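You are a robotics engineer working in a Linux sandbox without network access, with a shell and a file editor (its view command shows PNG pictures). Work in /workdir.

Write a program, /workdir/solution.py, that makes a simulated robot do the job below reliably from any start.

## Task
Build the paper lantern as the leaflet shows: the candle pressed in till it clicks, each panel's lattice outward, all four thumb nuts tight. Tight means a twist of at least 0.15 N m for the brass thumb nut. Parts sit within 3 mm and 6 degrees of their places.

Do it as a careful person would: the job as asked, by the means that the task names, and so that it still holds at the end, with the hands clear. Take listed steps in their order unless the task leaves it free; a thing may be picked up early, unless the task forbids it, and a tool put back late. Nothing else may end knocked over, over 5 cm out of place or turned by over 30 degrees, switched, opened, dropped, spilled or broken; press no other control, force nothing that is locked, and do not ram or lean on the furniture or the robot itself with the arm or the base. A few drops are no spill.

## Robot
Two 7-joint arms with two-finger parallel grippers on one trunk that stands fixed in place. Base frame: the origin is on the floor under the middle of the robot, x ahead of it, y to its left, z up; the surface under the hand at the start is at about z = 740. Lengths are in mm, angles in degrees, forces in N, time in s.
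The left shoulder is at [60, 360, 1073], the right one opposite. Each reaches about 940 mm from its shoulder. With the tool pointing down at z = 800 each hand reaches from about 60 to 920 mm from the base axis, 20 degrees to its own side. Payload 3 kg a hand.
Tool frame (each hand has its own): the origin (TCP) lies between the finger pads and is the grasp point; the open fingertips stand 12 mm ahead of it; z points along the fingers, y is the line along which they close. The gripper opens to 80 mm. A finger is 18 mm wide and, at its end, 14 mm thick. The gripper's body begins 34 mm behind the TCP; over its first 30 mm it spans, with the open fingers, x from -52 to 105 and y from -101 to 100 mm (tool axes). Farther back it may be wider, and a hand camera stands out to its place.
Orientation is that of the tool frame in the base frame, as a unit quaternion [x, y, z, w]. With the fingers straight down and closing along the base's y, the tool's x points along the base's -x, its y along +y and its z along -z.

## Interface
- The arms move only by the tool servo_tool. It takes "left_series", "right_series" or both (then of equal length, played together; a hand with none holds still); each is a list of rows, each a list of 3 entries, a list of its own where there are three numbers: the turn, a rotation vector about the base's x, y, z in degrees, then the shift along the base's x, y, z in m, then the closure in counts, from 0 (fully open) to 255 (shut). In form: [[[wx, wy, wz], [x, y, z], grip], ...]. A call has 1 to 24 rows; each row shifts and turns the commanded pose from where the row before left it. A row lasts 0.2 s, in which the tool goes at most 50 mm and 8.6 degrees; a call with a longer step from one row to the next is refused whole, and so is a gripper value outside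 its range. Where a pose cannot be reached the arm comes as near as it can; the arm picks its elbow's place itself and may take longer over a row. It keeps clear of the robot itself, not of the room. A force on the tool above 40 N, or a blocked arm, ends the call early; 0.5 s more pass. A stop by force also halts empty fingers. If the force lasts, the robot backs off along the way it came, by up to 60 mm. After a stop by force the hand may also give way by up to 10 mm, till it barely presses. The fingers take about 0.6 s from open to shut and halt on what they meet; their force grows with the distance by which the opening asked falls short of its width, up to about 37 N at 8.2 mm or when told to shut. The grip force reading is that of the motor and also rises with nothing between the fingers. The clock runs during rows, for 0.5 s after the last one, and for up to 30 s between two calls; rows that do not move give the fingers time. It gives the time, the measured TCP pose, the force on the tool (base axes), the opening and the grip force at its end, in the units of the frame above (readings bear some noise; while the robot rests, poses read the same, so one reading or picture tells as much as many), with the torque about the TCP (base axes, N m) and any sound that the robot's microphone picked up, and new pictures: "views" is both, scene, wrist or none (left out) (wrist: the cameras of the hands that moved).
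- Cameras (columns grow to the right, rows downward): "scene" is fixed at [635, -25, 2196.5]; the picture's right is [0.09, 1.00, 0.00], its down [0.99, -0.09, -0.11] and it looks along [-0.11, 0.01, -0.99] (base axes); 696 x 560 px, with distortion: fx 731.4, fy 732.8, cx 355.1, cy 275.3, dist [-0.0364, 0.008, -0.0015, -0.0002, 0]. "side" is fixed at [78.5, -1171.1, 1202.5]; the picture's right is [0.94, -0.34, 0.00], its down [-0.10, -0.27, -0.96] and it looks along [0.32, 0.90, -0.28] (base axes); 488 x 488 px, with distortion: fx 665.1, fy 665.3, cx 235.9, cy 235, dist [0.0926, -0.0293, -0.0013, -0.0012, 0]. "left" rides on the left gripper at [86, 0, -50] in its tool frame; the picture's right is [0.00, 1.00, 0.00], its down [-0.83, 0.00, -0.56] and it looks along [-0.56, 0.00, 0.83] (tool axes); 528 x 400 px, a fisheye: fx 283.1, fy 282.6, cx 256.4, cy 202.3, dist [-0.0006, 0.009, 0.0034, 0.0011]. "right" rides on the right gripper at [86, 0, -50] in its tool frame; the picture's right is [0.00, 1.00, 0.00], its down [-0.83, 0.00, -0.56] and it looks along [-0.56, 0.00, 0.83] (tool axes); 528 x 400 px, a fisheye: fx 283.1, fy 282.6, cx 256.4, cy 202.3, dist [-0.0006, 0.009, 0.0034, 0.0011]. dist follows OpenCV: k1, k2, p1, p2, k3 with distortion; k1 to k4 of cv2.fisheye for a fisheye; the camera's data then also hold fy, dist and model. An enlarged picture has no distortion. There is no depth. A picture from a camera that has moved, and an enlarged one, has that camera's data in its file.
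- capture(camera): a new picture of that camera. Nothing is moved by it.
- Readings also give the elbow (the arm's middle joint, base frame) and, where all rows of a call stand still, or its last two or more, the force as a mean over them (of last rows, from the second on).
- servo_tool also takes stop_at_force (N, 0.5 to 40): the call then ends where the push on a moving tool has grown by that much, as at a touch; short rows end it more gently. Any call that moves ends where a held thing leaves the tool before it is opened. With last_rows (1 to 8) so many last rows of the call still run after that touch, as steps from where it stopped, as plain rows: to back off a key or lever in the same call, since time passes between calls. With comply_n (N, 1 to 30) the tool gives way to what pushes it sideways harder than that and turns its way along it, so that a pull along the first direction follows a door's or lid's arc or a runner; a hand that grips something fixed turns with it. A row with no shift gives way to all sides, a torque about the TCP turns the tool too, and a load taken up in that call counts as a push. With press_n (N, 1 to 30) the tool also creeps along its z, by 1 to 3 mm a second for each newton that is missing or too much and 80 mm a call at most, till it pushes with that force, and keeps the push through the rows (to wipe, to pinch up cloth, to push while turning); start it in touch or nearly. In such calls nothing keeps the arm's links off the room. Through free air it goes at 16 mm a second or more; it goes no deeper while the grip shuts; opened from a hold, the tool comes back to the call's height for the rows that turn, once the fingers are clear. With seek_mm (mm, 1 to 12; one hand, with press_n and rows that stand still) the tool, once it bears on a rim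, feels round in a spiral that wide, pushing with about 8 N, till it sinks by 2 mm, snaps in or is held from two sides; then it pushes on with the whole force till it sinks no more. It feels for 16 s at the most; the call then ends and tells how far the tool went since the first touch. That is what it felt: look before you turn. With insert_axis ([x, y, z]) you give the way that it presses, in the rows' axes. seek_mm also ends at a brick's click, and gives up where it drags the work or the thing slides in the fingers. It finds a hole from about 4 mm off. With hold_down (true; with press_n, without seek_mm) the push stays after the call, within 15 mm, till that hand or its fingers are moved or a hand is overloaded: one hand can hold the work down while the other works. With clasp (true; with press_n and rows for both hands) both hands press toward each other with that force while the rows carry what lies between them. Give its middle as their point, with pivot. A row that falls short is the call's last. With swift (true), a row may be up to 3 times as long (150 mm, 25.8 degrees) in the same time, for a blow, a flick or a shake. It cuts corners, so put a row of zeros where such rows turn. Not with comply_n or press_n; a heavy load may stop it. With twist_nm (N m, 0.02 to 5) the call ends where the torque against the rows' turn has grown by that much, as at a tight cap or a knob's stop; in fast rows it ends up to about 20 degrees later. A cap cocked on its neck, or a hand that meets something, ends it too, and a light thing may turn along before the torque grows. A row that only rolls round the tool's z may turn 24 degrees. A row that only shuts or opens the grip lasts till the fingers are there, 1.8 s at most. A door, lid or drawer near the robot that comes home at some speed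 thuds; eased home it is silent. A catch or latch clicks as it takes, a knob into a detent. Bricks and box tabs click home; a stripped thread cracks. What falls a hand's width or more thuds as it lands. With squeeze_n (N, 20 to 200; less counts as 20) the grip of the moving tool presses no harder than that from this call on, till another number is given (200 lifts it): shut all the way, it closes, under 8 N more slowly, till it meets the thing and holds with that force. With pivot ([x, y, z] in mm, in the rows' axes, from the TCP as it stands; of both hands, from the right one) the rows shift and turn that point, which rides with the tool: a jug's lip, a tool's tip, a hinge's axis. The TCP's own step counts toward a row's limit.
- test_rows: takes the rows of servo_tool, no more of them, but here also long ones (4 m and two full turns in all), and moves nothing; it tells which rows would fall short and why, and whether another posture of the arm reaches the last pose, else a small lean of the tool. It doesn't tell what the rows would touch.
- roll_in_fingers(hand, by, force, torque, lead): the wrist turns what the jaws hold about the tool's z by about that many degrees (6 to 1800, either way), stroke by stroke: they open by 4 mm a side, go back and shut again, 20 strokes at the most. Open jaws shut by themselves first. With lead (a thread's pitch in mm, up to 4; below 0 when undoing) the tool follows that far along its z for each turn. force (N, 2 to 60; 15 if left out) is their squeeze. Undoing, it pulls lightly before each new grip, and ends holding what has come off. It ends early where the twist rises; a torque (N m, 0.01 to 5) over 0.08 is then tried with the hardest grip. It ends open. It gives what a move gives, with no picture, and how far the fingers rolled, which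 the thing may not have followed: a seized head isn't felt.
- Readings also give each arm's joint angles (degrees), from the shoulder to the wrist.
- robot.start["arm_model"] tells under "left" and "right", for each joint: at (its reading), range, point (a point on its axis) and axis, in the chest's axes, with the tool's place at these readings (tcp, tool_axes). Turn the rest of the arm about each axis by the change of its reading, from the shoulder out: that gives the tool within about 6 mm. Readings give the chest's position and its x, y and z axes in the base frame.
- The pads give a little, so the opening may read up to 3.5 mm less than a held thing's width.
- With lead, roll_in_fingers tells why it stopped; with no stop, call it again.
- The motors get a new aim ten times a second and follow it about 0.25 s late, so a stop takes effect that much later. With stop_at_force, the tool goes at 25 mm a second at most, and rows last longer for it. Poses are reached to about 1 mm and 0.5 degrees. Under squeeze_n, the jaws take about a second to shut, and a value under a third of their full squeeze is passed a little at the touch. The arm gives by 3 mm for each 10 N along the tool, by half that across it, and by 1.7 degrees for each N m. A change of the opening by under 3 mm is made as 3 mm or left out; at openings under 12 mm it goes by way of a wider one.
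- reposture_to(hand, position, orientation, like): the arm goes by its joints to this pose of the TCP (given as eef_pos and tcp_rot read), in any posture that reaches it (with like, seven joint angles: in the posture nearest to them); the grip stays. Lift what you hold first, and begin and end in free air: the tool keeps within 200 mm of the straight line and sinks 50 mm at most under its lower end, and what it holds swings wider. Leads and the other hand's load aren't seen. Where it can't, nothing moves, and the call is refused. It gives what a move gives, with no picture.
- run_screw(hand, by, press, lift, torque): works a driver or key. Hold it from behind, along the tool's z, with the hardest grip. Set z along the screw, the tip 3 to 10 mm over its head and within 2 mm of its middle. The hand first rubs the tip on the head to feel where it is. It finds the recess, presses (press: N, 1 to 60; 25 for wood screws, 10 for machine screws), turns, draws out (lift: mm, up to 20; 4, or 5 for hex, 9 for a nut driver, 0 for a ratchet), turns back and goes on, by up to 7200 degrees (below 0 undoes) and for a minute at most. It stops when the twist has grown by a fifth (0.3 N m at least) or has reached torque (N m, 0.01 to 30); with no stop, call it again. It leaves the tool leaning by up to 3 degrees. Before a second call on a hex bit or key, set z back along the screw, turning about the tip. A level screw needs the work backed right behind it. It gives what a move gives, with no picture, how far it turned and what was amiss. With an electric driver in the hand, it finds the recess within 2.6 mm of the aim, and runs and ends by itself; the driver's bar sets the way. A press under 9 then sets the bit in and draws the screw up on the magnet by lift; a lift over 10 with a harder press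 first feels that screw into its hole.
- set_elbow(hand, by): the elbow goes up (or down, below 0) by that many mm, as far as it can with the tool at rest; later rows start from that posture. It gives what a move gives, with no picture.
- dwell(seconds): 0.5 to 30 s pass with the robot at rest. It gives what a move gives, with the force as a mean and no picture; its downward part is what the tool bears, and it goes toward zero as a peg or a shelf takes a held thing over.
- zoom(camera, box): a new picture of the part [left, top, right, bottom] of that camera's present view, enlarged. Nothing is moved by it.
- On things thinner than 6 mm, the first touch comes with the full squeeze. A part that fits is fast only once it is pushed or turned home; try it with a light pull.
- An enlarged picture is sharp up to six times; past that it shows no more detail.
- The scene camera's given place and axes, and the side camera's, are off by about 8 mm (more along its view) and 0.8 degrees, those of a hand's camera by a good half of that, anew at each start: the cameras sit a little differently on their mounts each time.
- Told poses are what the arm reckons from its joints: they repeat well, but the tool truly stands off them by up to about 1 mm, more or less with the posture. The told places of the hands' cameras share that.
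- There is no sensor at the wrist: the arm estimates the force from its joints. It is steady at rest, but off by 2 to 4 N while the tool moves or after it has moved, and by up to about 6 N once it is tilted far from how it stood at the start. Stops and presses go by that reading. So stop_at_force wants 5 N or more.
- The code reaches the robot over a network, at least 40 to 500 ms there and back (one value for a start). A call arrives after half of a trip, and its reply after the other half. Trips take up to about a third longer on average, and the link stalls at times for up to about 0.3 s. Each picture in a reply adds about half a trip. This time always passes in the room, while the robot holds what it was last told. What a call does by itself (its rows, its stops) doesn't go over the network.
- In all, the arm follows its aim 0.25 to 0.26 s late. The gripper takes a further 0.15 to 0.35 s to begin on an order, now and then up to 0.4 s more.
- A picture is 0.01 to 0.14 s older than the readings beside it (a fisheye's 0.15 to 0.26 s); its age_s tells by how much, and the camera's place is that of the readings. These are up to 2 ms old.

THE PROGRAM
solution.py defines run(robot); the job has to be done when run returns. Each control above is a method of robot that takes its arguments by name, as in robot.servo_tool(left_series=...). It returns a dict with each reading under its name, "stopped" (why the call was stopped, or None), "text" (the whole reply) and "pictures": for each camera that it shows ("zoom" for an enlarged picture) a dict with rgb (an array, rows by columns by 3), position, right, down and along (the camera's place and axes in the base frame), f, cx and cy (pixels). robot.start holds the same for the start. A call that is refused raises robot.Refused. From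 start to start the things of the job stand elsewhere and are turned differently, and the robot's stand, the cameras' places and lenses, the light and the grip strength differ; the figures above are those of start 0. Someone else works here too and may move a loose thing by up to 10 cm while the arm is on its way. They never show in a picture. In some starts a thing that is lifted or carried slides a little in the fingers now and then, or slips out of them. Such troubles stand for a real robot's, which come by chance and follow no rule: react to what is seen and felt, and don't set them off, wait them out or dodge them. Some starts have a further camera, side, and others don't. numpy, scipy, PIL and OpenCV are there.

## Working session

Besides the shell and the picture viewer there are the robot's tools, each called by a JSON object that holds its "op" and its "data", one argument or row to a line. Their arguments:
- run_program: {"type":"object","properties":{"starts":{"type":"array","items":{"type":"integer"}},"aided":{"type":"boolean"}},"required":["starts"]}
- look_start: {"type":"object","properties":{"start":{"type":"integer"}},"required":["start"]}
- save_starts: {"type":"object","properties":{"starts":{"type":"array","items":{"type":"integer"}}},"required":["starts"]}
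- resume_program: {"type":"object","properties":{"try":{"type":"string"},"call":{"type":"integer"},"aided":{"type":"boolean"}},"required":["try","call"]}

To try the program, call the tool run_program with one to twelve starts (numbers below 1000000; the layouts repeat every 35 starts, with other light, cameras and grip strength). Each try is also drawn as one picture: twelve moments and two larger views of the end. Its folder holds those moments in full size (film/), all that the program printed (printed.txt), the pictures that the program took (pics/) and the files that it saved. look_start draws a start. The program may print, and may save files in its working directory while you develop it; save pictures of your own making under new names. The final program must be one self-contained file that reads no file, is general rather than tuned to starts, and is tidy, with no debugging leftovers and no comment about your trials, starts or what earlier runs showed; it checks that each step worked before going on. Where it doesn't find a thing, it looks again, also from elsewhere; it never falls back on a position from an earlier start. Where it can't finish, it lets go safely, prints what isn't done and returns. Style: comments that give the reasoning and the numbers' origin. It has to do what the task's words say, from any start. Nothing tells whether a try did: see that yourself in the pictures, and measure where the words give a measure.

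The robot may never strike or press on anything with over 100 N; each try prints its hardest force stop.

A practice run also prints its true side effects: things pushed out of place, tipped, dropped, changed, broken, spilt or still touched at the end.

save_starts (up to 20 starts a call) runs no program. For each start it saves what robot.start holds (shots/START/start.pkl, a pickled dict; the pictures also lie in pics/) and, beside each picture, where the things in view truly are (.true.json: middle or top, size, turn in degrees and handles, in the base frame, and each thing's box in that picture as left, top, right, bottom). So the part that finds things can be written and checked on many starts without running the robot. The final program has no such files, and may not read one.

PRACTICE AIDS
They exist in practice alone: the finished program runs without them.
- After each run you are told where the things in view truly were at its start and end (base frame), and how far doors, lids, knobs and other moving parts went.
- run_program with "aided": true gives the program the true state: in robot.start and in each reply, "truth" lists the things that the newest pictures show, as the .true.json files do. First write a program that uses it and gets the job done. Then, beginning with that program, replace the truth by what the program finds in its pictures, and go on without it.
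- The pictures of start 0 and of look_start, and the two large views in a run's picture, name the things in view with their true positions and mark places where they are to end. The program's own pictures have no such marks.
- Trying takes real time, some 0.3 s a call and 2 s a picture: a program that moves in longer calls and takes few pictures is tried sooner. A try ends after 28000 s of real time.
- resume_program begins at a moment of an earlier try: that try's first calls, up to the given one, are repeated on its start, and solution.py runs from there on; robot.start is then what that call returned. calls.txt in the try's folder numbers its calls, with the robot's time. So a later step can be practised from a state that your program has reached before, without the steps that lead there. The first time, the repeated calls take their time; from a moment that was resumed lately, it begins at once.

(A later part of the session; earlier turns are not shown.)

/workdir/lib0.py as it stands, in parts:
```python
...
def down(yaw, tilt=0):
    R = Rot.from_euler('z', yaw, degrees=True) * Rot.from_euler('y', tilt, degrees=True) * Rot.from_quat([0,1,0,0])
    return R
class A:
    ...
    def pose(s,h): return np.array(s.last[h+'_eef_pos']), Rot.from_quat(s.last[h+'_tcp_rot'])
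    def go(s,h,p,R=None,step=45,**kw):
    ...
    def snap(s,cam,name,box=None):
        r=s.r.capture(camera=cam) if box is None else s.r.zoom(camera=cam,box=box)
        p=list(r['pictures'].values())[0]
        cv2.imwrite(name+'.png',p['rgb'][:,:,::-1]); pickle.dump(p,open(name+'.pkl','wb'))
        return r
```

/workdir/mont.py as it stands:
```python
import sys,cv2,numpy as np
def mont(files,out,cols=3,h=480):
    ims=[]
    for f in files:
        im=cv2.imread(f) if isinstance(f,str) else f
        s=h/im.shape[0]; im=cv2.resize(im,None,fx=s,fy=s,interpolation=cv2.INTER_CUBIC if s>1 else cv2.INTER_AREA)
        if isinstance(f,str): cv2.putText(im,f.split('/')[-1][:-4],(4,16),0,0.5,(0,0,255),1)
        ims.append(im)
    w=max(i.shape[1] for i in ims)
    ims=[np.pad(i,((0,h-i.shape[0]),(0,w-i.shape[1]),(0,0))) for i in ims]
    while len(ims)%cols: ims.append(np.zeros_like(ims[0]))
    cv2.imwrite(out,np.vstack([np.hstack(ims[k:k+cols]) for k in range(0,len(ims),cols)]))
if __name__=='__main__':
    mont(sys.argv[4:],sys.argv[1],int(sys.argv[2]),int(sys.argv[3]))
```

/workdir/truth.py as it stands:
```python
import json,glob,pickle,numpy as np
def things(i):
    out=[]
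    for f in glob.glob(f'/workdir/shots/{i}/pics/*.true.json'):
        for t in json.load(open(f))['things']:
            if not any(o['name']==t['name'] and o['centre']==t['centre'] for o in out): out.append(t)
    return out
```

View /workdir/view/a.png

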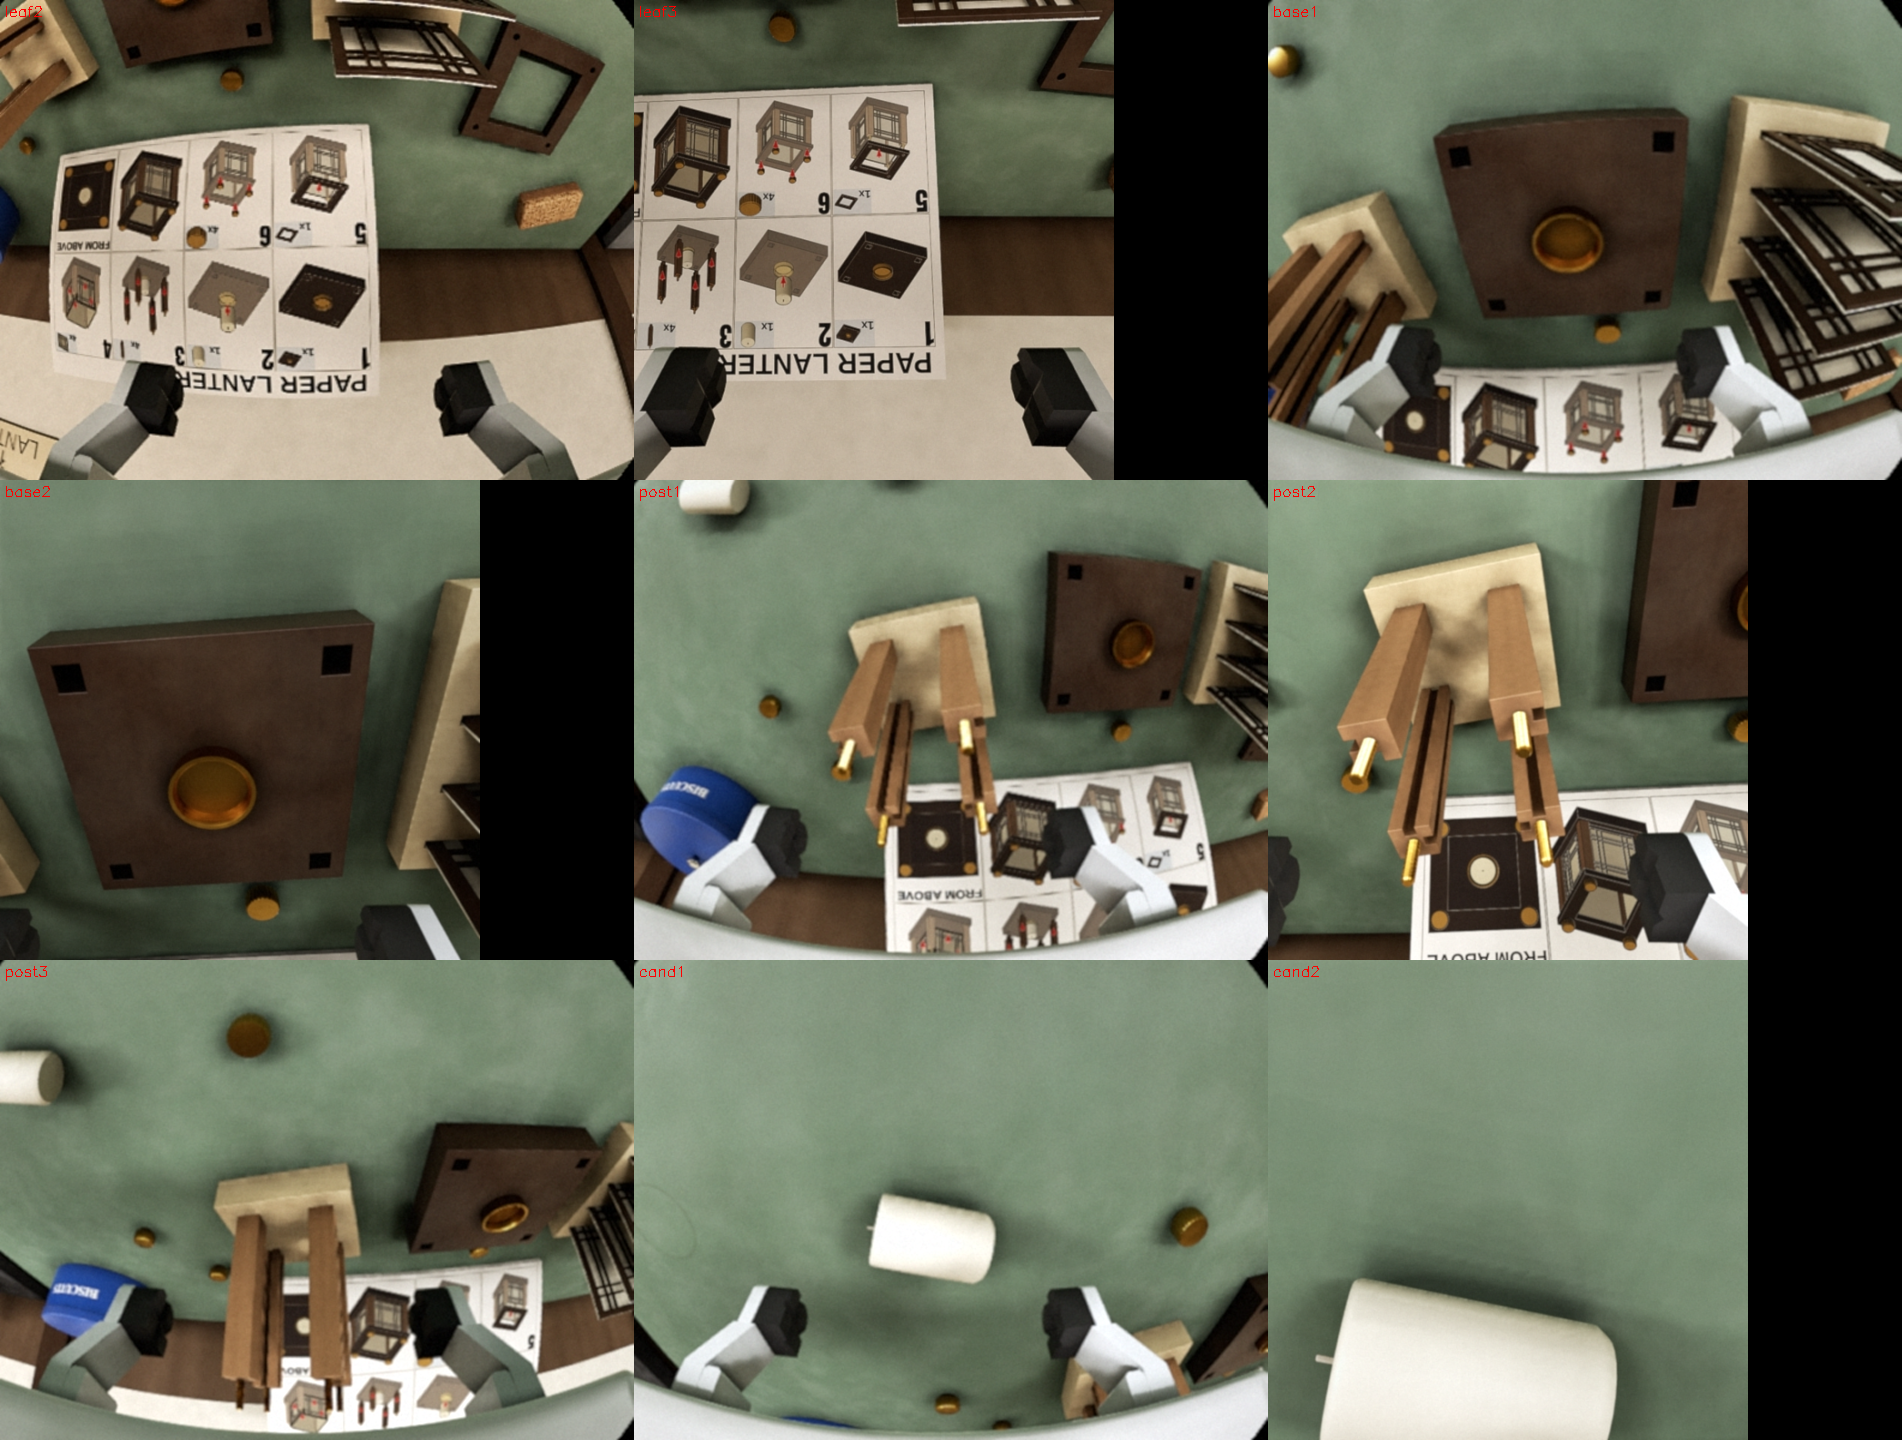

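View /workdir/view/b.png

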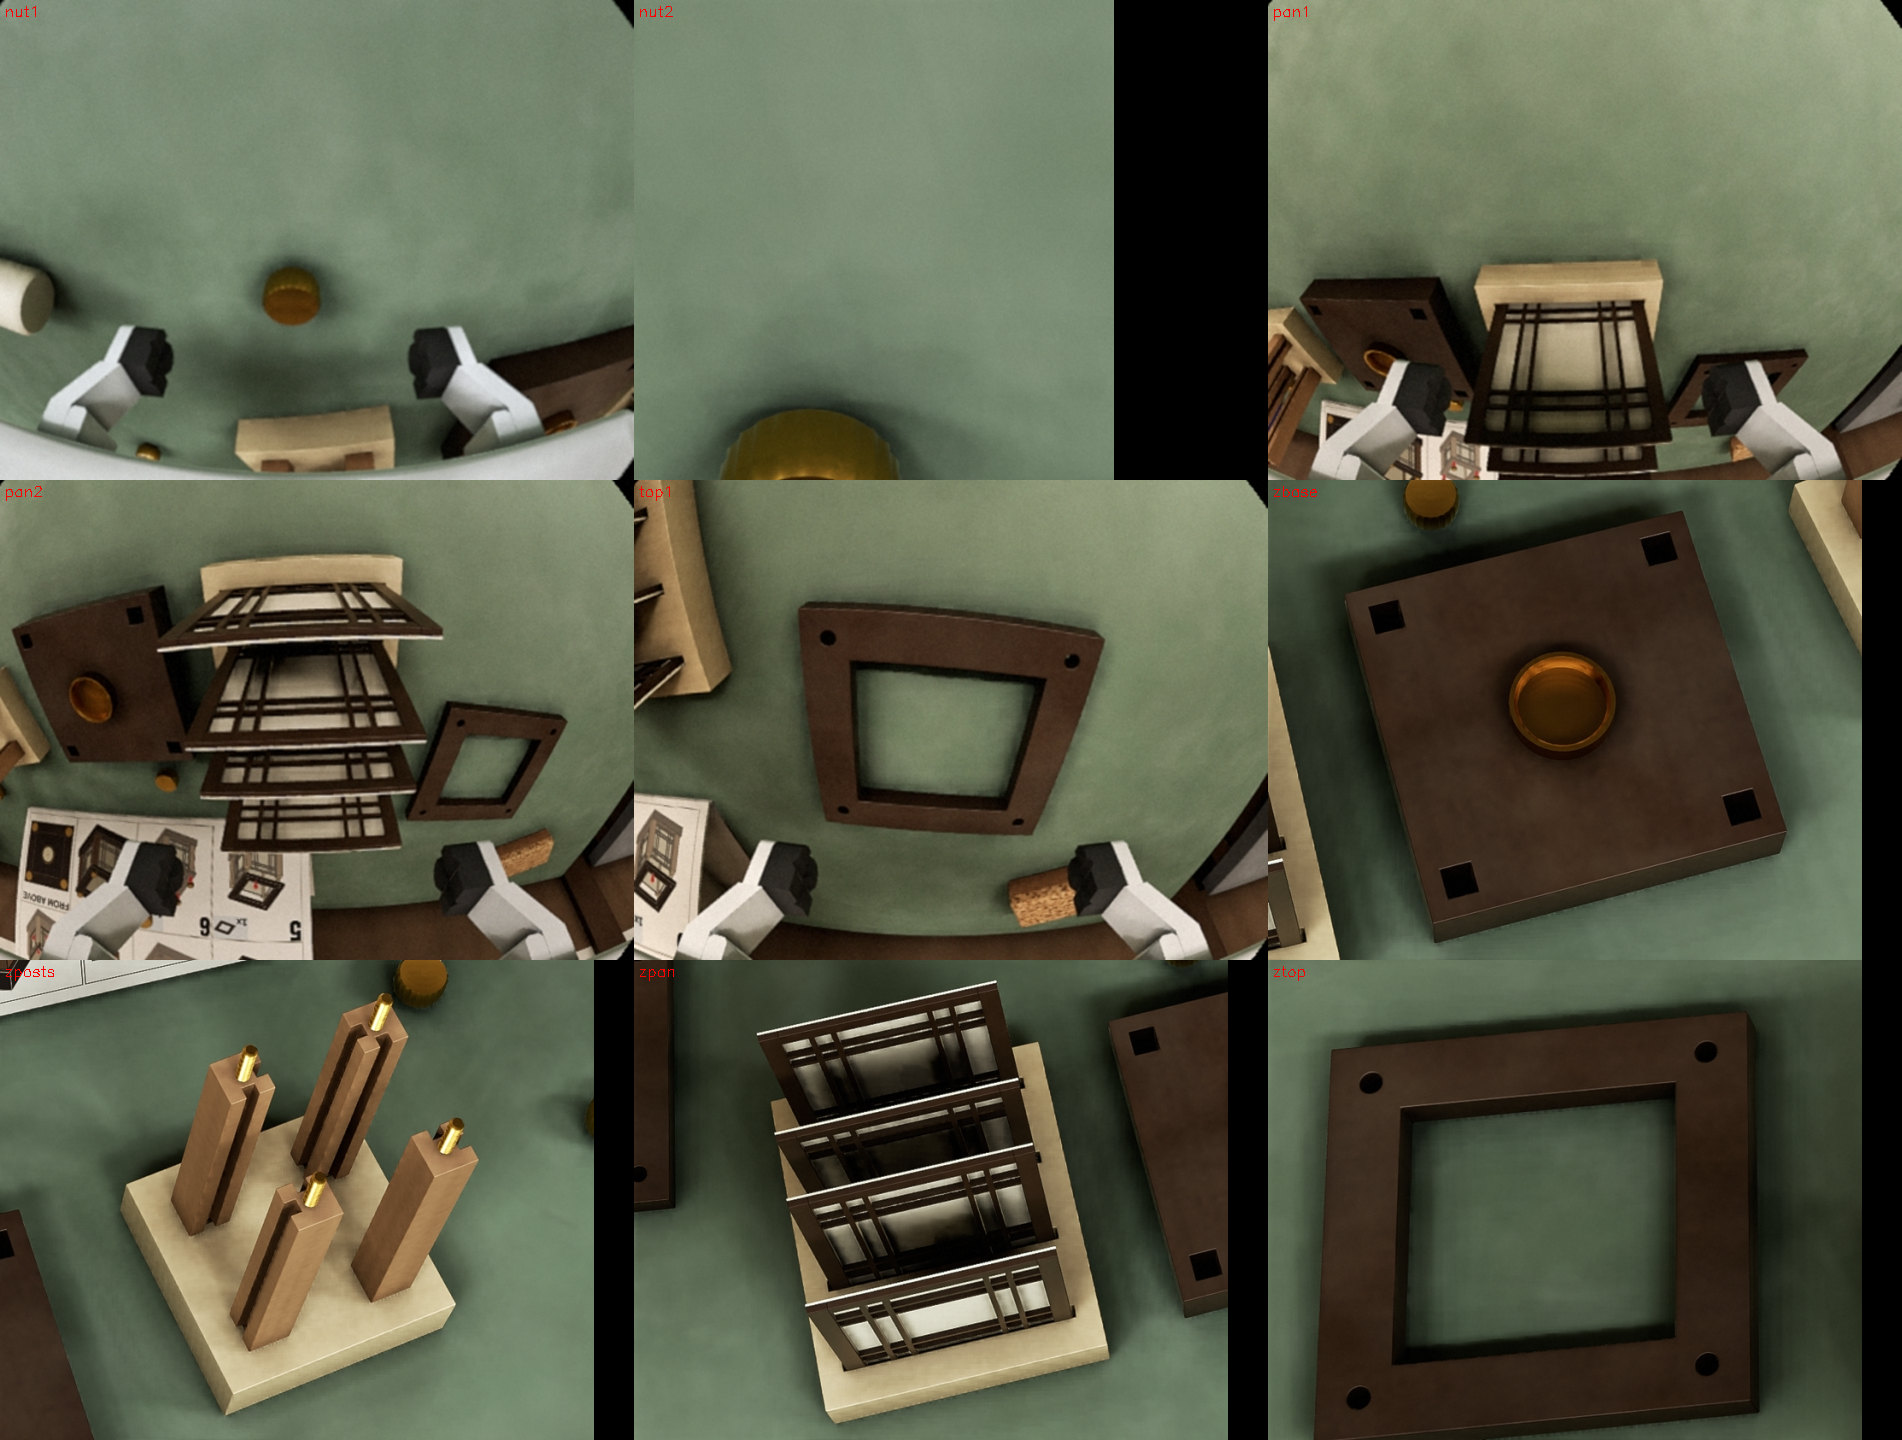

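```bash
cd /workdir; python3 -c "
import pickle
for n in ['base1','base2','post2','cand2','nut2','zbase']:
    p=pickle.load(open(f'runs/004_start5/{n}.pkl','rb')); print(n,p['rgb'].shape,{k:v for k,v in p.items() if k!='rgb'})
"
cat lib0.py > solution.py; cat >> solution.py <<'E'
def sidebox(robot,P,half):
    c=robot.start['pictures']['side']; d=np.array(P)-c['position']
    z=d@c['along']; u=c['cx']+c['f']*(d@c['right'])/z; v=c['cy']+c['f']*(d@c['down'])/z; r=c['f']*half/z
    return [int(u-r),int(v-r),int(u+r),int(v+r)]
def run(robot):
    a=A(robot)
    c=robot.start['pictures']['side']; print({k:v for k,v in c.items() if k!='rgb'})
    a.go('left',[450,550,1100])
    P=np.array([480,-330,1000.])
    d=P-c['position']; az=np.degrees(np.arctan2(d[1],d[0])); el=np.degrees(np.arctan2(-d[2],np.hypot(d[0],d[1])))
    print(az,el)
    # tool y along the view
    R=Rot.from_rotvec(np.radians(el)*np.array([-np.sin(np.radians(az)),np.cos(np.radians(az)),0]))
    for k,yaw in enumerate([az-90,az if abs(az)<=90 else az-180]):
        r=a.go('right',P,R*down(yaw)); print(r['text'])
        a.snap('side',f'g{k}',sidebox(robot,P+[0,0,110],170))
        a.snap('side',f'gz{k}',sidebox(robot,P+[0,0,30],115))
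    for g in [100,200,255]:
        a.grip['right']=g
        r=a.last=robot.servo_tool(right_series=[[[0,0,0],[0,0,0],g]]); print(g,r['right_opening'],r['right_finger_force'],r['time_s'])
        if g>100: a.snap('side',f'gg{g}',sidebox(robot,P+[0,0,20],60))
        if g>100: a.snap('right',f'gf{g}',[160,180,360,380])
    r=robot.test_rows(right_series=[[[0,0,0],[0.45,0.3,-0.1],0]]); print(r)
E
```

```text
base1 (400, 528, 3) {'position': array([602.7, -12.8, 950.1]), 'right': array([-1.e-04,  1.e+00, -9.e-04]), 'down': array([8.279e-01, 6.000e-04, 5.609e-01]), 'along': array([ 5.609e-01, -7.000e-04, -8.279e-01]), 'f': 283.1, 'cx': 256.4, 'cy': 202.3, 'fy': 282.6, 'dist': array([-0.0006,  0.009 ,  0.0034,  0.0011]), 'model': 'fisheye', 'age_s': 0.211}
base2 (528, 528, 3) {'position': array([602.7, -12.8, 950. ]), 'right': array([-1.e-04,  1.e+00, -1.e-03]), 'down': array([8.279e-01, 7.000e-04, 5.608e-01]), 'along': array([ 5.608e-01, -8.000e-04, -8.279e-01]), 'f': 462.6, 'cx': 243.8, 'cy': 342.7, 'age_s': 0.195}
post2 (528, 528, 3) {'position': array([ 632.5, -190.4, 1030.1]), 'right': array([-0.001,  1.   , -0.001]), 'down': array([0.8278, 0.0014, 0.5611]), 'along': array([ 5.611e-01, -3.000e-04, -8.278e-01]), 'f': 483.2, 'cx': 243.9, 'cy': 257.9, 'age_s': 0.217}
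cand2 (528, 528, 3) {'position': array([ 474.2, -377.4,  880.5]), 'right': array([-0.0077,  1.    , -0.0066]), 'down': array([0.8317, 0.0101, 0.5551]), 'along': array([ 0.5551, -0.0011, -0.8318]), 'f': 867.9, 'cx': 251.4, 'cy': 373.4, 'age_s': 0.196}
nut2 (528, 528, 3) {'position': array([ 483.2, -215.6,  849.1]), 'right': array([-6.e-04,  1.e+00, -9.e-04]), 'down': array([0.8274, 0.001 , 0.5617]), 'along': array([ 5.616e-01, -3.000e-04, -8.274e-01]), 'f': 1190.7, 'cx': 247.6, 'cy': 364.1, 'age_s': 0.202}
zbase (562, 696, 3) {'position': array([ 351.7,   92. , 1811. ]), 'right': array([-0.1971, -0.9804,  0.    ]), 'down': array([-0.9096,  0.1828, -0.3731]), 'along': array([ 0.3658, -0.0735, -0.9278]), 'f': 3108.0, 'cx': 262.7, 'cy': 172.3, 'age_s': 0.108}
```

{"op": "run_program", "data": {
  "starts": [0],
  "aided": true
}}

```text
start 0: the program crashed; ended at 4 s after 3 calls; force stops 0; side effects: none; picture: runs/005_start0/film.png
truly, at the start (base frame, mm): lantern base middle [503.0, -68.0, 760.0], turned 88.0 degrees; lantern post middle [644.0, -164.0, 835.0], turned 16.0 degrees; paper panel middle [642.0, 225.0, 812.0], turned -100.0 degrees; lantern post middle [660.0, -221.0, 835.0], turned -74.0 degrees; paper panel middle [686.0, 217.0, 812.0], turned -100.0 degrees; lantern post middle [718.0, -205.0, 835.0], turned 106.0 degrees; paper panel middle [721.0, 211.0, 812.0], turned -100.0 degrees; lantern post middle [701.0, -147.0, 835.0], turned -164.0 degrees; paper panel middle [764.0, 204.0, 812.0], turned -100.0 degrees; lantern top frame middle [440.0, 354.0, 747.0], turned -92.0 degrees; candle middle [461.0, -413.0, 758.0], turned -143.0 degrees; brass thumb nut middle [752.0, 6.0, 748.0], turned -92.0 degrees; brass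 thumb nut middle [545.0, -182.0, 748.0], turned -176.0 degrees; brass thumb nut middle [671.0, -336.0, 748.0], turned -168.0 degrees; brass thumb nut middle [697.0, -45.0, 748.0], turned 90.0 degrees; panel stand middle [703.0, 214.0, 753.0], turned -100.0 degrees
truly, at the end (base frame, mm): lantern base middle [503.0, -68.0, 760.0], turned 88.0 degrees; lantern post middle [644.0, -164.0, 835.0], turned 16.0 degrees; paper panel middle [642.0, 225.0, 812.0], turned -100.0 degrees; lantern post middle [660.0, -221.0, 835.0], turned -74.0 degrees; paper panel middle [686.0, 217.0, 812.0], turned -100.0 degrees; lantern post middle [718.0, -205.0, 835.0], turned 106.0 degrees; paper panel middle [721.0, 211.0, 812.0], turned -100.0 degrees; lantern post middle [701.0, -147.0, 835.0], turned -164.0 degrees; paper panel middle [764.0, 204.0, 812.0], turned -100.0 degrees; lantern top frame middle [440.0, 354.0, 747.0], turned -92.0 degrees; candle middle [461.0, -413.0, 758.0], turned -143.0 degrees; brass thumb nut middle [752.0, 6.0, 748.0], turned -92.0 degrees; brass thumb nut middle [545.0, -182.0, 748.0], turned -176.0 degrees; brass thumb nut middle [671.0, -336.0, 748.0], turned -168.0 degrees; brass thumb nut middle [697.0, -45.0, 748.0], turned 90.0 degrees; post stand middle [681.0, -184.0, 754.0], turned -74.0 degrees
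{'position': array([   78.5, -1171.1,  1202.5]), 'right': array([ 0.9417, -0.3366,  0.    ]), 'down': array([-0.0952, -0.2664, -0.9592]), 'along': array([ 0.3228,  0.9032, -0.2829]), 'f': 665.1, 'cx': 235.9, 'cy': 235.0, 'fy': 665.3, 'dist': array([ 0.0926, -0.0293, -0.0013, -0.0012,  0.    ]), 'model': 'radial', 'age_s': 0.047}
64.48247292356551 12.258205024977327
time_s: 3.9
left_eef_pos: [449.5, 550.4, 1099.7]
left_tcp_rot: [0.0, 1.0, 0.0, 0.0]
left_ft_force: [0.1, 0.0, 0.7]
left_ft_torque: [0.09, 0.03, -0.02]
left_opening: 80.0
left_finger_force: 0.3
left_joint angles: [-9.1, -21.9, -15.4, 136.5, -6.3, 64.8, -20.8]
left_elbow: [13.0, 374.9, 1396.1]
right_eef_pos: [479.1, -330.3, 1000.7]
right_tcp_rot: [0.219, 0.97, -0.102, -0.023]
right_ft_force: [-0.2, 1.9, 1.5]
right_ft_torque: [-0.12, 0.05, 0.15]
right_opening: 80.0
right_finger_force: 0.1
right_joint angles: [4.7, -13.0, 2.9, 143.1, -11.2, 56.9, 39.5]
right_elbow: [69.1, -354.9, 1398.9]
right joints allow a turn about the tool's z of: [80.0, -250.0]
chest position: [0.1, 0.2, 1073.0]
chest axes: [[1.0, 0.0, -0.0001], [0.0, 1.0, -0.0001], [0.0001, 0.0001, 1.0]]
Traceback (most recent call last):
  File "solution.py", line 40, in run
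    a.snap('side',f'g{k}',sidebox(robot,P+[0,0,110],170))
    ~~~~~~^^^^^^^^^^^^^^^^^^^^^^^^^^^^^^^^^^^^^^^^^^^^^^^
  File "solution.py", line 21, in snap
    r=s.r.capture(camera=cam) if box is None else s.r.zoom(camera=cam,box=box)
                                                  ~~~~~~~~^^^^^^^^^^^^^^^^^^^^
Refused: -14 is not a number from 0 to 488
```

```bash
cd /workdir; sed -i 's/P=np.array(\[480,-330,1000.\])/P=np.array([420,-400,930.])/; s/return \[int(u-r),int(v-r),int(u+r),int(v+r)\]/return [int(np.clip(x,0,488)) for x in (u-r,v-r,u+r,v+r)]/' solution.py
```

```text
(no output)
```

{"op": "run_program", "data": {
  "starts": [0],
  "aided": true
}}

```text
start 0: the program ran to its end; ended at 15 s after 15 calls; force stops 0; side effects: none; picture: runs/006_start0/film.png
truly, at the start (base frame, mm): lantern base middle [503.0, -68.0, 760.0], turned 88.0 degrees; lantern post middle [644.0, -164.0, 835.0], turned 16.0 degrees; paper panel middle [642.0, 225.0, 812.0], turned -100.0 degrees; lantern post middle [660.0, -221.0, 835.0], turned -74.0 degrees; paper panel middle [686.0, 217.0, 812.0], turned -100.0 degrees; lantern post middle [718.0, -205.0, 835.0], turned 106.0 degrees; paper panel middle [721.0, 211.0, 812.0], turned -100.0 degrees; lantern post middle [701.0, -147.0, 835.0], turned -164.0 degrees; paper panel middle [764.0, 204.0, 812.0], turned -100.0 degrees; lantern top frame middle [440.0, 354.0, 747.0], turned -92.0 degrees; candle middle [461.0, -413.0, 758.0], turned -143.0 degrees; brass thumb nut middle [752.0, 6.0, 748.0], turned -92.0 degrees; brass thumb nut middle [545.0, -182.0, 748.0], turned -176.0 degrees; brass thumb nut middle [671.0, -336.0, 748.0], turned -168.0 degrees; brass thumb nut middle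 [697.0, -45.0, 748.0], turned 90.0 degrees; panel stand middle [703.0, 214.0, 753.0], turned -100.0 degrees
truly, at the end (base frame, mm): lantern base middle [503.0, -68.0, 760.0], turned 88.0 degrees; lantern post middle [644.0, -164.0, 835.0], turned 16.0 degrees; paper panel middle [642.0, 225.0, 812.0], turned -100.0 degrees; lantern post middle [660.0, -221.0, 835.0], turned -74.0 degrees; paper panel middle [686.0, 217.0, 812.0], turned -100.0 degrees; lantern post middle [718.0, -205.0, 835.0], turned 106.0 degrees; paper panel middle [721.0, 211.0, 812.0], turned -100.0 degrees; lantern post middle [701.0, -147.0, 835.0], turned -164.0 degrees; paper panel middle [764.0, 204.0, 812.0], turned -100.0 degrees; lantern top frame middle [440.0, 354.0, 747.0], turned -92.0 degrees; candle middle [461.0, -413.0, 758.0], turned -143.0 degrees; brass thumb nut middle [752.0, 6.0, 748.0], turned -92.0 degrees; brass thumb nut middle [545.0, -182.0, 748.0], turned -176.0 degrees; brass thumb nut middle [671.0, -336.0, 748.0], turned -168.0 degrees; brass thumb nut middle [697.0, -45.0, 748.0], turned 90.0 degrees; post stand middle [681.0, -184.0, 754.0], turned -74.0 degrees
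se from here)', 'right hand would fall short': 'row 1 (row 1: the arm is stretched; short by 93.0 mm and 0.0 degrees; no clear posture reaches the last pose from here)', 'truth': [{'name': 'lantern base', 'centre': [503.0, -68.0, 760.0], 'size': [150.0, 150.0, 41.0], 'yaw': 88.0, 'tilt': 0, 'foot_top_z': [740.0, 781.0]}, {'name': 'lantern post', 'centre': [644.0, -164.0, 835.0], 'size': [20.0, 20.0, 170.0], 'yaw': 16.0, 'tilt': 0, 'foot_top_z': [750.0, 920.0]}, {'name': 'paper panel', 'centre': [642.0, 225.0, 812.0], 'size': [109.0, 4.0, 129.0], 'yaw': -100.0, 'tilt': 2, 'foot_top_z': [748.0, 877.0]}, {'name': 'lantern post', 'centre': [660.0, -221.0, 835.0], 'size': [20.0, 20.0, 170.0], 'yaw': -74.0, 'tilt': 0, 'foot_top_z': [750.0, 920.0]}, {'name': 'paper panel', 'centre': [686.0, 217.0, 812.0], 'size': [109.0, 4.0, 129.0], 'yaw': -100.0, 'tilt': 2, 'foot_top_z': [748.0, 877.0]}, {'name': 'lantern post', 'centre': [718.0, -205.0, 835.0], 'size': [20.0, 20.0, 170.0], 'yaw': 106.0, 'tilt': 0, 'foot_top_z': [750.0, 920.0]}, {'name': 'paper panel', 'centre': [721.0, 211.0, 812.0], 'size': [109.0, 4.0, 129.0], 'yaw': -100.0, 'tilt': 2, 'foot_top_z': [748.0, 877.0]}, {'name': 'lantern post', 'centre': [701.0, -147.0, 835.0], 'size': [20.0, 20.0, 170.0], 'yaw': -164.0, 'tilt': 0, 'foot_top_z': [750.0, 920.0]}, {'name': 'paper panel', 'centre': [764.0, 204.0, 812.0], 'size': [109.0, 4.0, 129.0], 'yaw': -100.0, 'tilt': 2, 'foot_top_z': [748.0, 877.0]}, {'name': 'lantern top frame', 'centre': [440.0, 354.0, 747.0], 'size': [150.0, 150.0, 14.0], 'yaw': -92.0, 'tilt': 0, 'foot_top_z': [740.0, 754.0]}, {'name': 'candle', 'centre': [461.0, -413.0, 758.0], 'size': [36.0, 36.0, 55.0], 'yaw': -143.0, 'tilt': 90, 'foot_top_z': [740.0, 776.0]}, {'name': 'brass thumb nut', 'centre': [752.0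, 6.0, 748.0], 'size': [24.0, 24.0, 17.0], 'yaw': -92.0, 'tilt': 0, 'foot_top_z': [740.0, 757.0]}, {'name': 'brass thumb nut', 'centre': [545.0, -182.0, 748.0], 'size': [24.0, 24.0, 17.0], 'yaw': -176.0, 'tilt': 0, 'foot_top_z': [740.0, 757.0]}, {'name': 'brass thumb nut', 'centre': [671.0, -336.0, 748.0], 'size': [24.0, 24.0, 17.0], 'yaw': -168.0, 'tilt': 0, 'foot_top_z': [740.0, 757.0]}, {'name': 'brass thumb nut', 'centre': [697.0, -45.0, 748.0], 'size': [24.0, 24.0, 17.0], 'yaw': 90.0, 'tilt': 0, 'foot_top_z': [740.0, 757.0]}, {'name': 'post stand', 'centre': [681.0, -184.0, 754.0], 'size': [110.0, 110.0, 28.0], 'yaw': -74.0, 'tilt': 0, 'foot_top_z': [740.0, 768.0]}], 'pictures': {}}
```

```bash
cd /workdir/runs/006_start0; grep -E "^(100|200|255) " printed.txt; tail -1 printed.txt | cut -c1-700; python3 ../../mont.py ../../view/a.png 4 488 g0.png gz0.png g1.png gz1.png gg200.png gg255.png gf200.png gf255.png; python3 -c "
import pickle
for n in ['g0','gz0','g1','gz1']:
    p=pickle.load(open(f'{n}.pkl','rb')); print(n,p['rgb'].shape,p['f'],p['cx'],p['cy'])"
```

```text
100 49.0 0.0 10.6
200 17.0 0.1 11.9
255 0.0 28.7 14.0
{'stopped': None, 'text': 'right hand would fall short: row 1 (row 1: the arm is stretched; short by 93.0 mm and 0.0 degrees; no clear posture reaches the last pose from here)', 'right hand would fall short': 'row 1 (row 1: the arm is stretched; short by 93.0 mm and 0.0 degrees; no clear posture reaches the last pose from here)', 'truth': [{'name': 'lantern base', 'centre': [503.0, -68.0, 760.0], 'size': [150.0, 150.0, 41.0], 'yaw': 88.0, 'tilt': 0, 'foot_top_z': [740.0, 781.0]}, {'name': 'lantern post', 'centre': [644.0, -164.0, 835.0], 'size': [20.0, 20.0, 170.0], 'yaw': 16.0, 'tilt': 0, 'foot_top_z': [750.0, 920.0]}, {'name': 'paper panel', 'centre':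 [642.0, 225.0, 812.0], 'size': [109.0,
g0 (488, 488, 3) 1231.3 156.6 361.6
gz0 (488, 488, 3) 1858.3 114.4 256.3
g1 (488, 488, 3) 1231.3 156.6 361.6
gz1 (488, 488, 3) 1858.3 114.4 256.3
```

View /workdir/view/a.png

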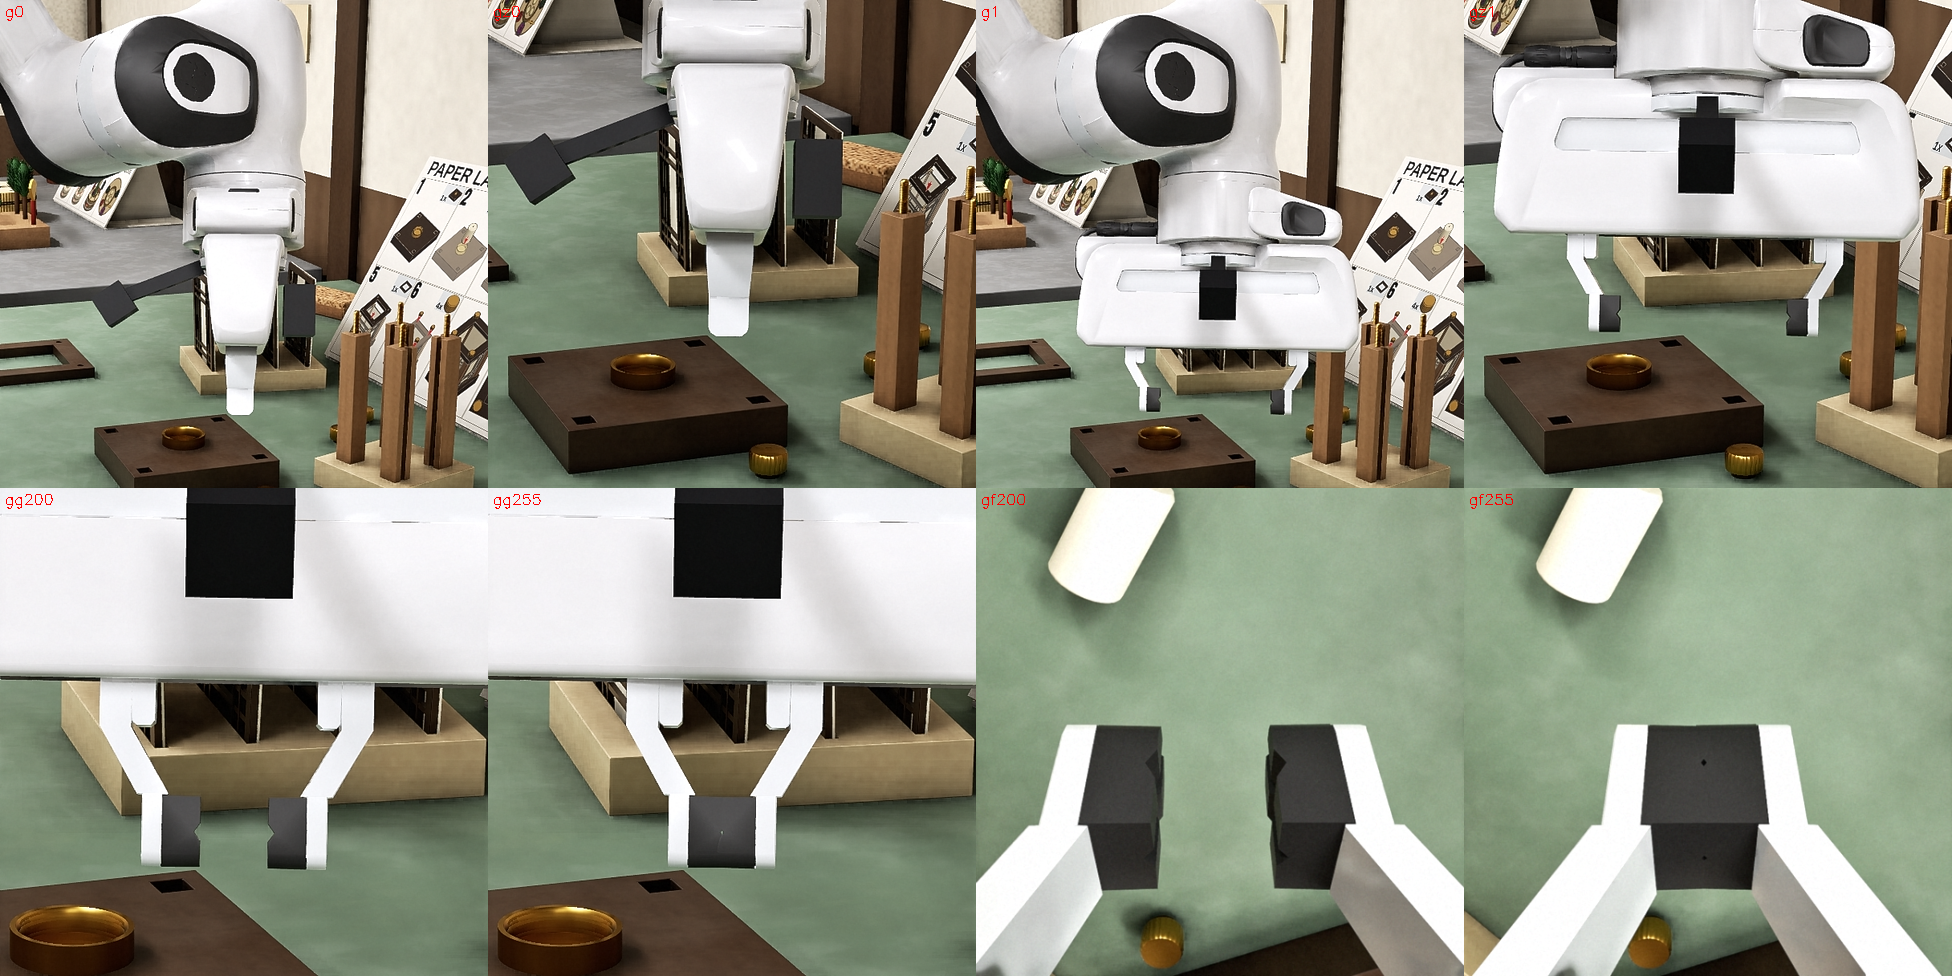

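```bash
cd /workdir
cat > cam.py <<'E'
import numpy as np, cv2
def project(p,P):
    d=np.asarray(P,float)-p['position']
    x,y,z=d@p['right'],d@p['down'],d@p['along']
    m=p.get('model'); f=p['f']; fy=p.get('fy',f)
    if m=='fisheye':
        r=np.hypot(x,y); t=np.arctan2(r,z); k=p['dist']
        s=t*(1+k[0]*t**2+k[1]*t**4+k[2]*t**6+k[3]*t**8)/np.maximum(r,1e-9)
        a,b=x*s,y*s
    else:
        a,b=x/z,y/z
        if m=='radial':
            k1,k2,p1,p2,k3=p['dist']; r2=a*a+b*b; q=1+k1*r2+k2*r2**2+k3*r2**3
            a,b=a*q+2*p1*a*b+p2*(r2+2*a*a), b*q+p1*(r2+2*b*b)+2*p2*a*b
    return np.stack([p['cx']+f*a,p['cy']+fy*b],-1)
def rect(p,o,ex,ey,half,res):
    g=np.arange(-half,half,res); X,Y=np.meshgrid(g,g)
    uv=project(p,np.array(o,float)+X[...,None]*np.array(ex)+Y[...,None]*np.array(ey)).astype(np.float32)
    return cv2.remap(p['rgb'],uv[...,0],uv[...,1],cv2.INTER_CUBIC)
def grid(im,half,res,step=10):
    im=im.copy()
    for v in range(-int(half//step)*step,int(half)+1,step):
        k=int(round((v+half)/res))
        cv2.line(im,(k,0),(k,8),(255,255,0),1); cv2.line(im,(0,k),(8,k),(255,255,0),1)
        cv2.putText(im,str(v),(k-8,20),0,0.33,(255,255,0),1); cv2.putText(im,str(v),(10,k+3),0,0.33,(255,255,0),1)
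    return im
def gam(im,g=0.6): return (255*(im/255.)**g).astype(np.uint8)
E
python3 -c "
from cam import *; import pickle
L=lambda n:pickle.load(open(f'runs/004_start5/{n}.pkl','rb'))
def ax(y): y=np.radians(y); return [np.sin(y),-np.cos(y),0],[-np.cos(y),-np.sin(y),0]
ims=[grid(gam(rect(L('zbase'),[723,-10,768],*ax(4),100,0.25)),100,.25), grid(gam(rect(L('ztop'),[830,365,754],*ax(-5),100,0.25)),100,.25)]
cv2.imwrite('view/a.png',np.hstack(ims)[:,:,::-1])
"
```

```text
(no output)
```

View /workdir/view/a.png

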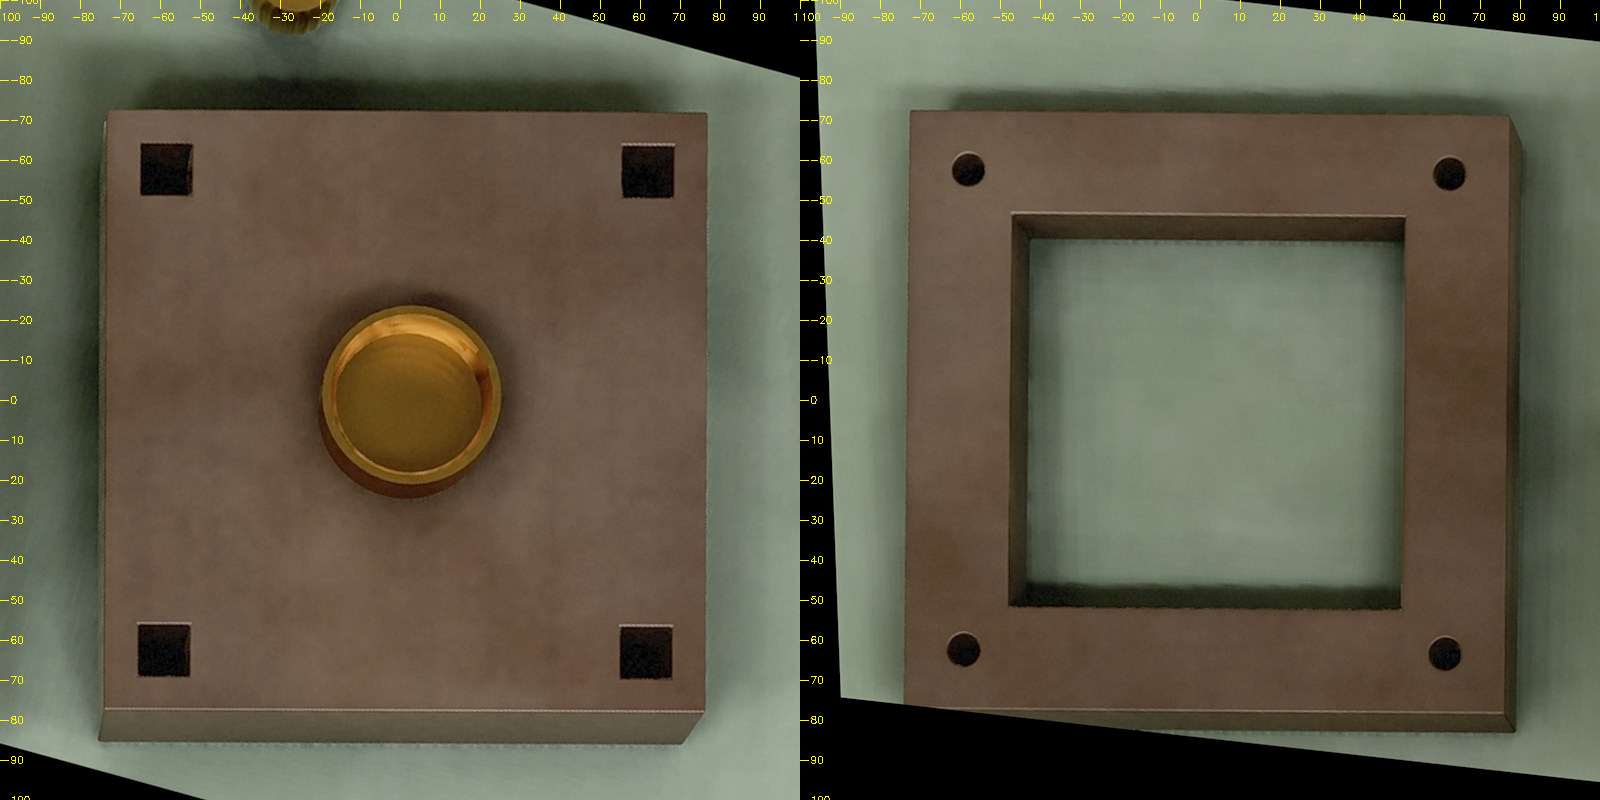

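```bash
cd /workdir
cat lib0.py > solution.py; cat >> solution.py <<'E'
def T(r,n): return [t for t in r['truth'] if t['name']==n]
def run(robot):
    a=A(robot); S=robot.start
    def rep(tag,h,p=None,R=None):
        q,Q=a.pose(h); r=a.last
        print(tag,r['time_s'],np.round(q-(0 if p is None else np.array(p)),2),None if R is None else np.round(np.degrees((Q*R.inv()).as_rotvec()),2),r[h+'_ft_force'],r[h+'_ft_torque'],r[h+'_opening'],r[h+'_finger_force'],r['stopped'])
    def grip(h,g,**kw):
        a.grip[h]=g; a.last=robot.servo_tool(**{h+'_series':[[[0,0,0],[0,0,0],g]]},**kw); rep('grip',h)
    a.go('left',[450,550,1100])
    b=T(S,'lantern base')[0]; c=np.array(b['centre'])
    P=[c[0],c[1],1000]; R=down(0)
    a.go('right',P,R); rep('far',"right",P,R)
    for k in range(3):
        a.last=robot.dwell(seconds=0.5); rep('dwell','right',P,R)
    for k in range(2):
        a.last=robot.servo_tool(right_series=[[[0,0,0],[0,0,0],0]]); rep('zero','right',P,R)
    for k in range(3):
        a.go('right',P,R); rep('corr','right',P,R)
    for k in range(4):
        a.last=robot.servo_tool(right_series=[[[0,0,0],[0.0003,0,0],0]]); rep('0.3','right',P,R)
    grip('right',60)
    P=[c[0],c[1],810]
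    a.go('right',P,R); rep('above','right',P,R)
    a.go('right',[c[0],c[1],770],R,step=5,stop_at_force=6); rep('touch','right')
    q,_=a.pose('right')
    a.go('right',q+[0,0,2],R); rep('up','right')
    grip('right',255)
    q,_=a.pose('right')
    a.go('right',q+[0,0,30],R,step=10); rep('lift','right')
    a.last=robot.dwell(seconds=0.5); rep('dwell','right')
    R=down(-b['yaw']%90-0) if 0 else down(4)
    a.go('right',[520,0,q[2]+30],R,step=20); rep('carry','right')
    a.go('right',[520,0,q[2]-5],R,step=5,stop_at_force=6); rep('set','right')
    grip('right',60)
    a.go('right',[520,0,1000],down(0))
    # post
    p=sorted(T(S,'lantern post'),key=lambda t:t['centre'][0])[0]; c=np.array(p['centre']); R=down((p['yaw']+45)%90-45)
    grip('right',140)
    a.go('right',[c[0],c[1],960],R); a.go('right',[c[0],c[1],960],R)
    a.snap('right','p0')
    a.go('right',[c[0],c[1],890],R,step=10); rep('atpost','right',[c[0],c[1],890],R)
    grip('right',255)
    a.go('right',[c[0],c[1],1080],R,step=20); rep('postup','right')
    a.go('right',[460,-60,1000],down(0),step=30); a.go('right',[460,-60,1000],down(0)); 
    a.snap('right','p1'); a.snap('right','p2',[206,100,306,200])
    c=S['pictures']['side']
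    def sidebox(P,half):
        d=np.array(P)-c['position']; H,W=c['rgb'].shape[:2]
        z=d@c['along']; u=c['cx']+c['f']*(d@c['right'])/z; v=c['cy']+c['f']*(d@c['down'])/z; r=c['f']*half/z
        return [int(np.clip(x,0,m)) for x,m in zip((u-r,v-r,u+r,v+r),(W,H,W,H))]
    a.snap('side','p3',sidebox([460,-60,950],110)); a.snap('side','p4',sidebox([460,-60,880],40))
    a.go('right',[460,-60,915],down(0),step=10); a.go('right',[460,-60,915],down(0)); rep('over','right')
    a.snap('right','p5'); a.snap('right','p6',[206,100,306,200])
    a.go('right',[460,-60,880],down(0),step=5,stop_at_force=6); rep('ins','right')
    a.snap('right','p7',[206,100,306,200])
    print(a.last['text'])
E
```

```text
(no output)
```

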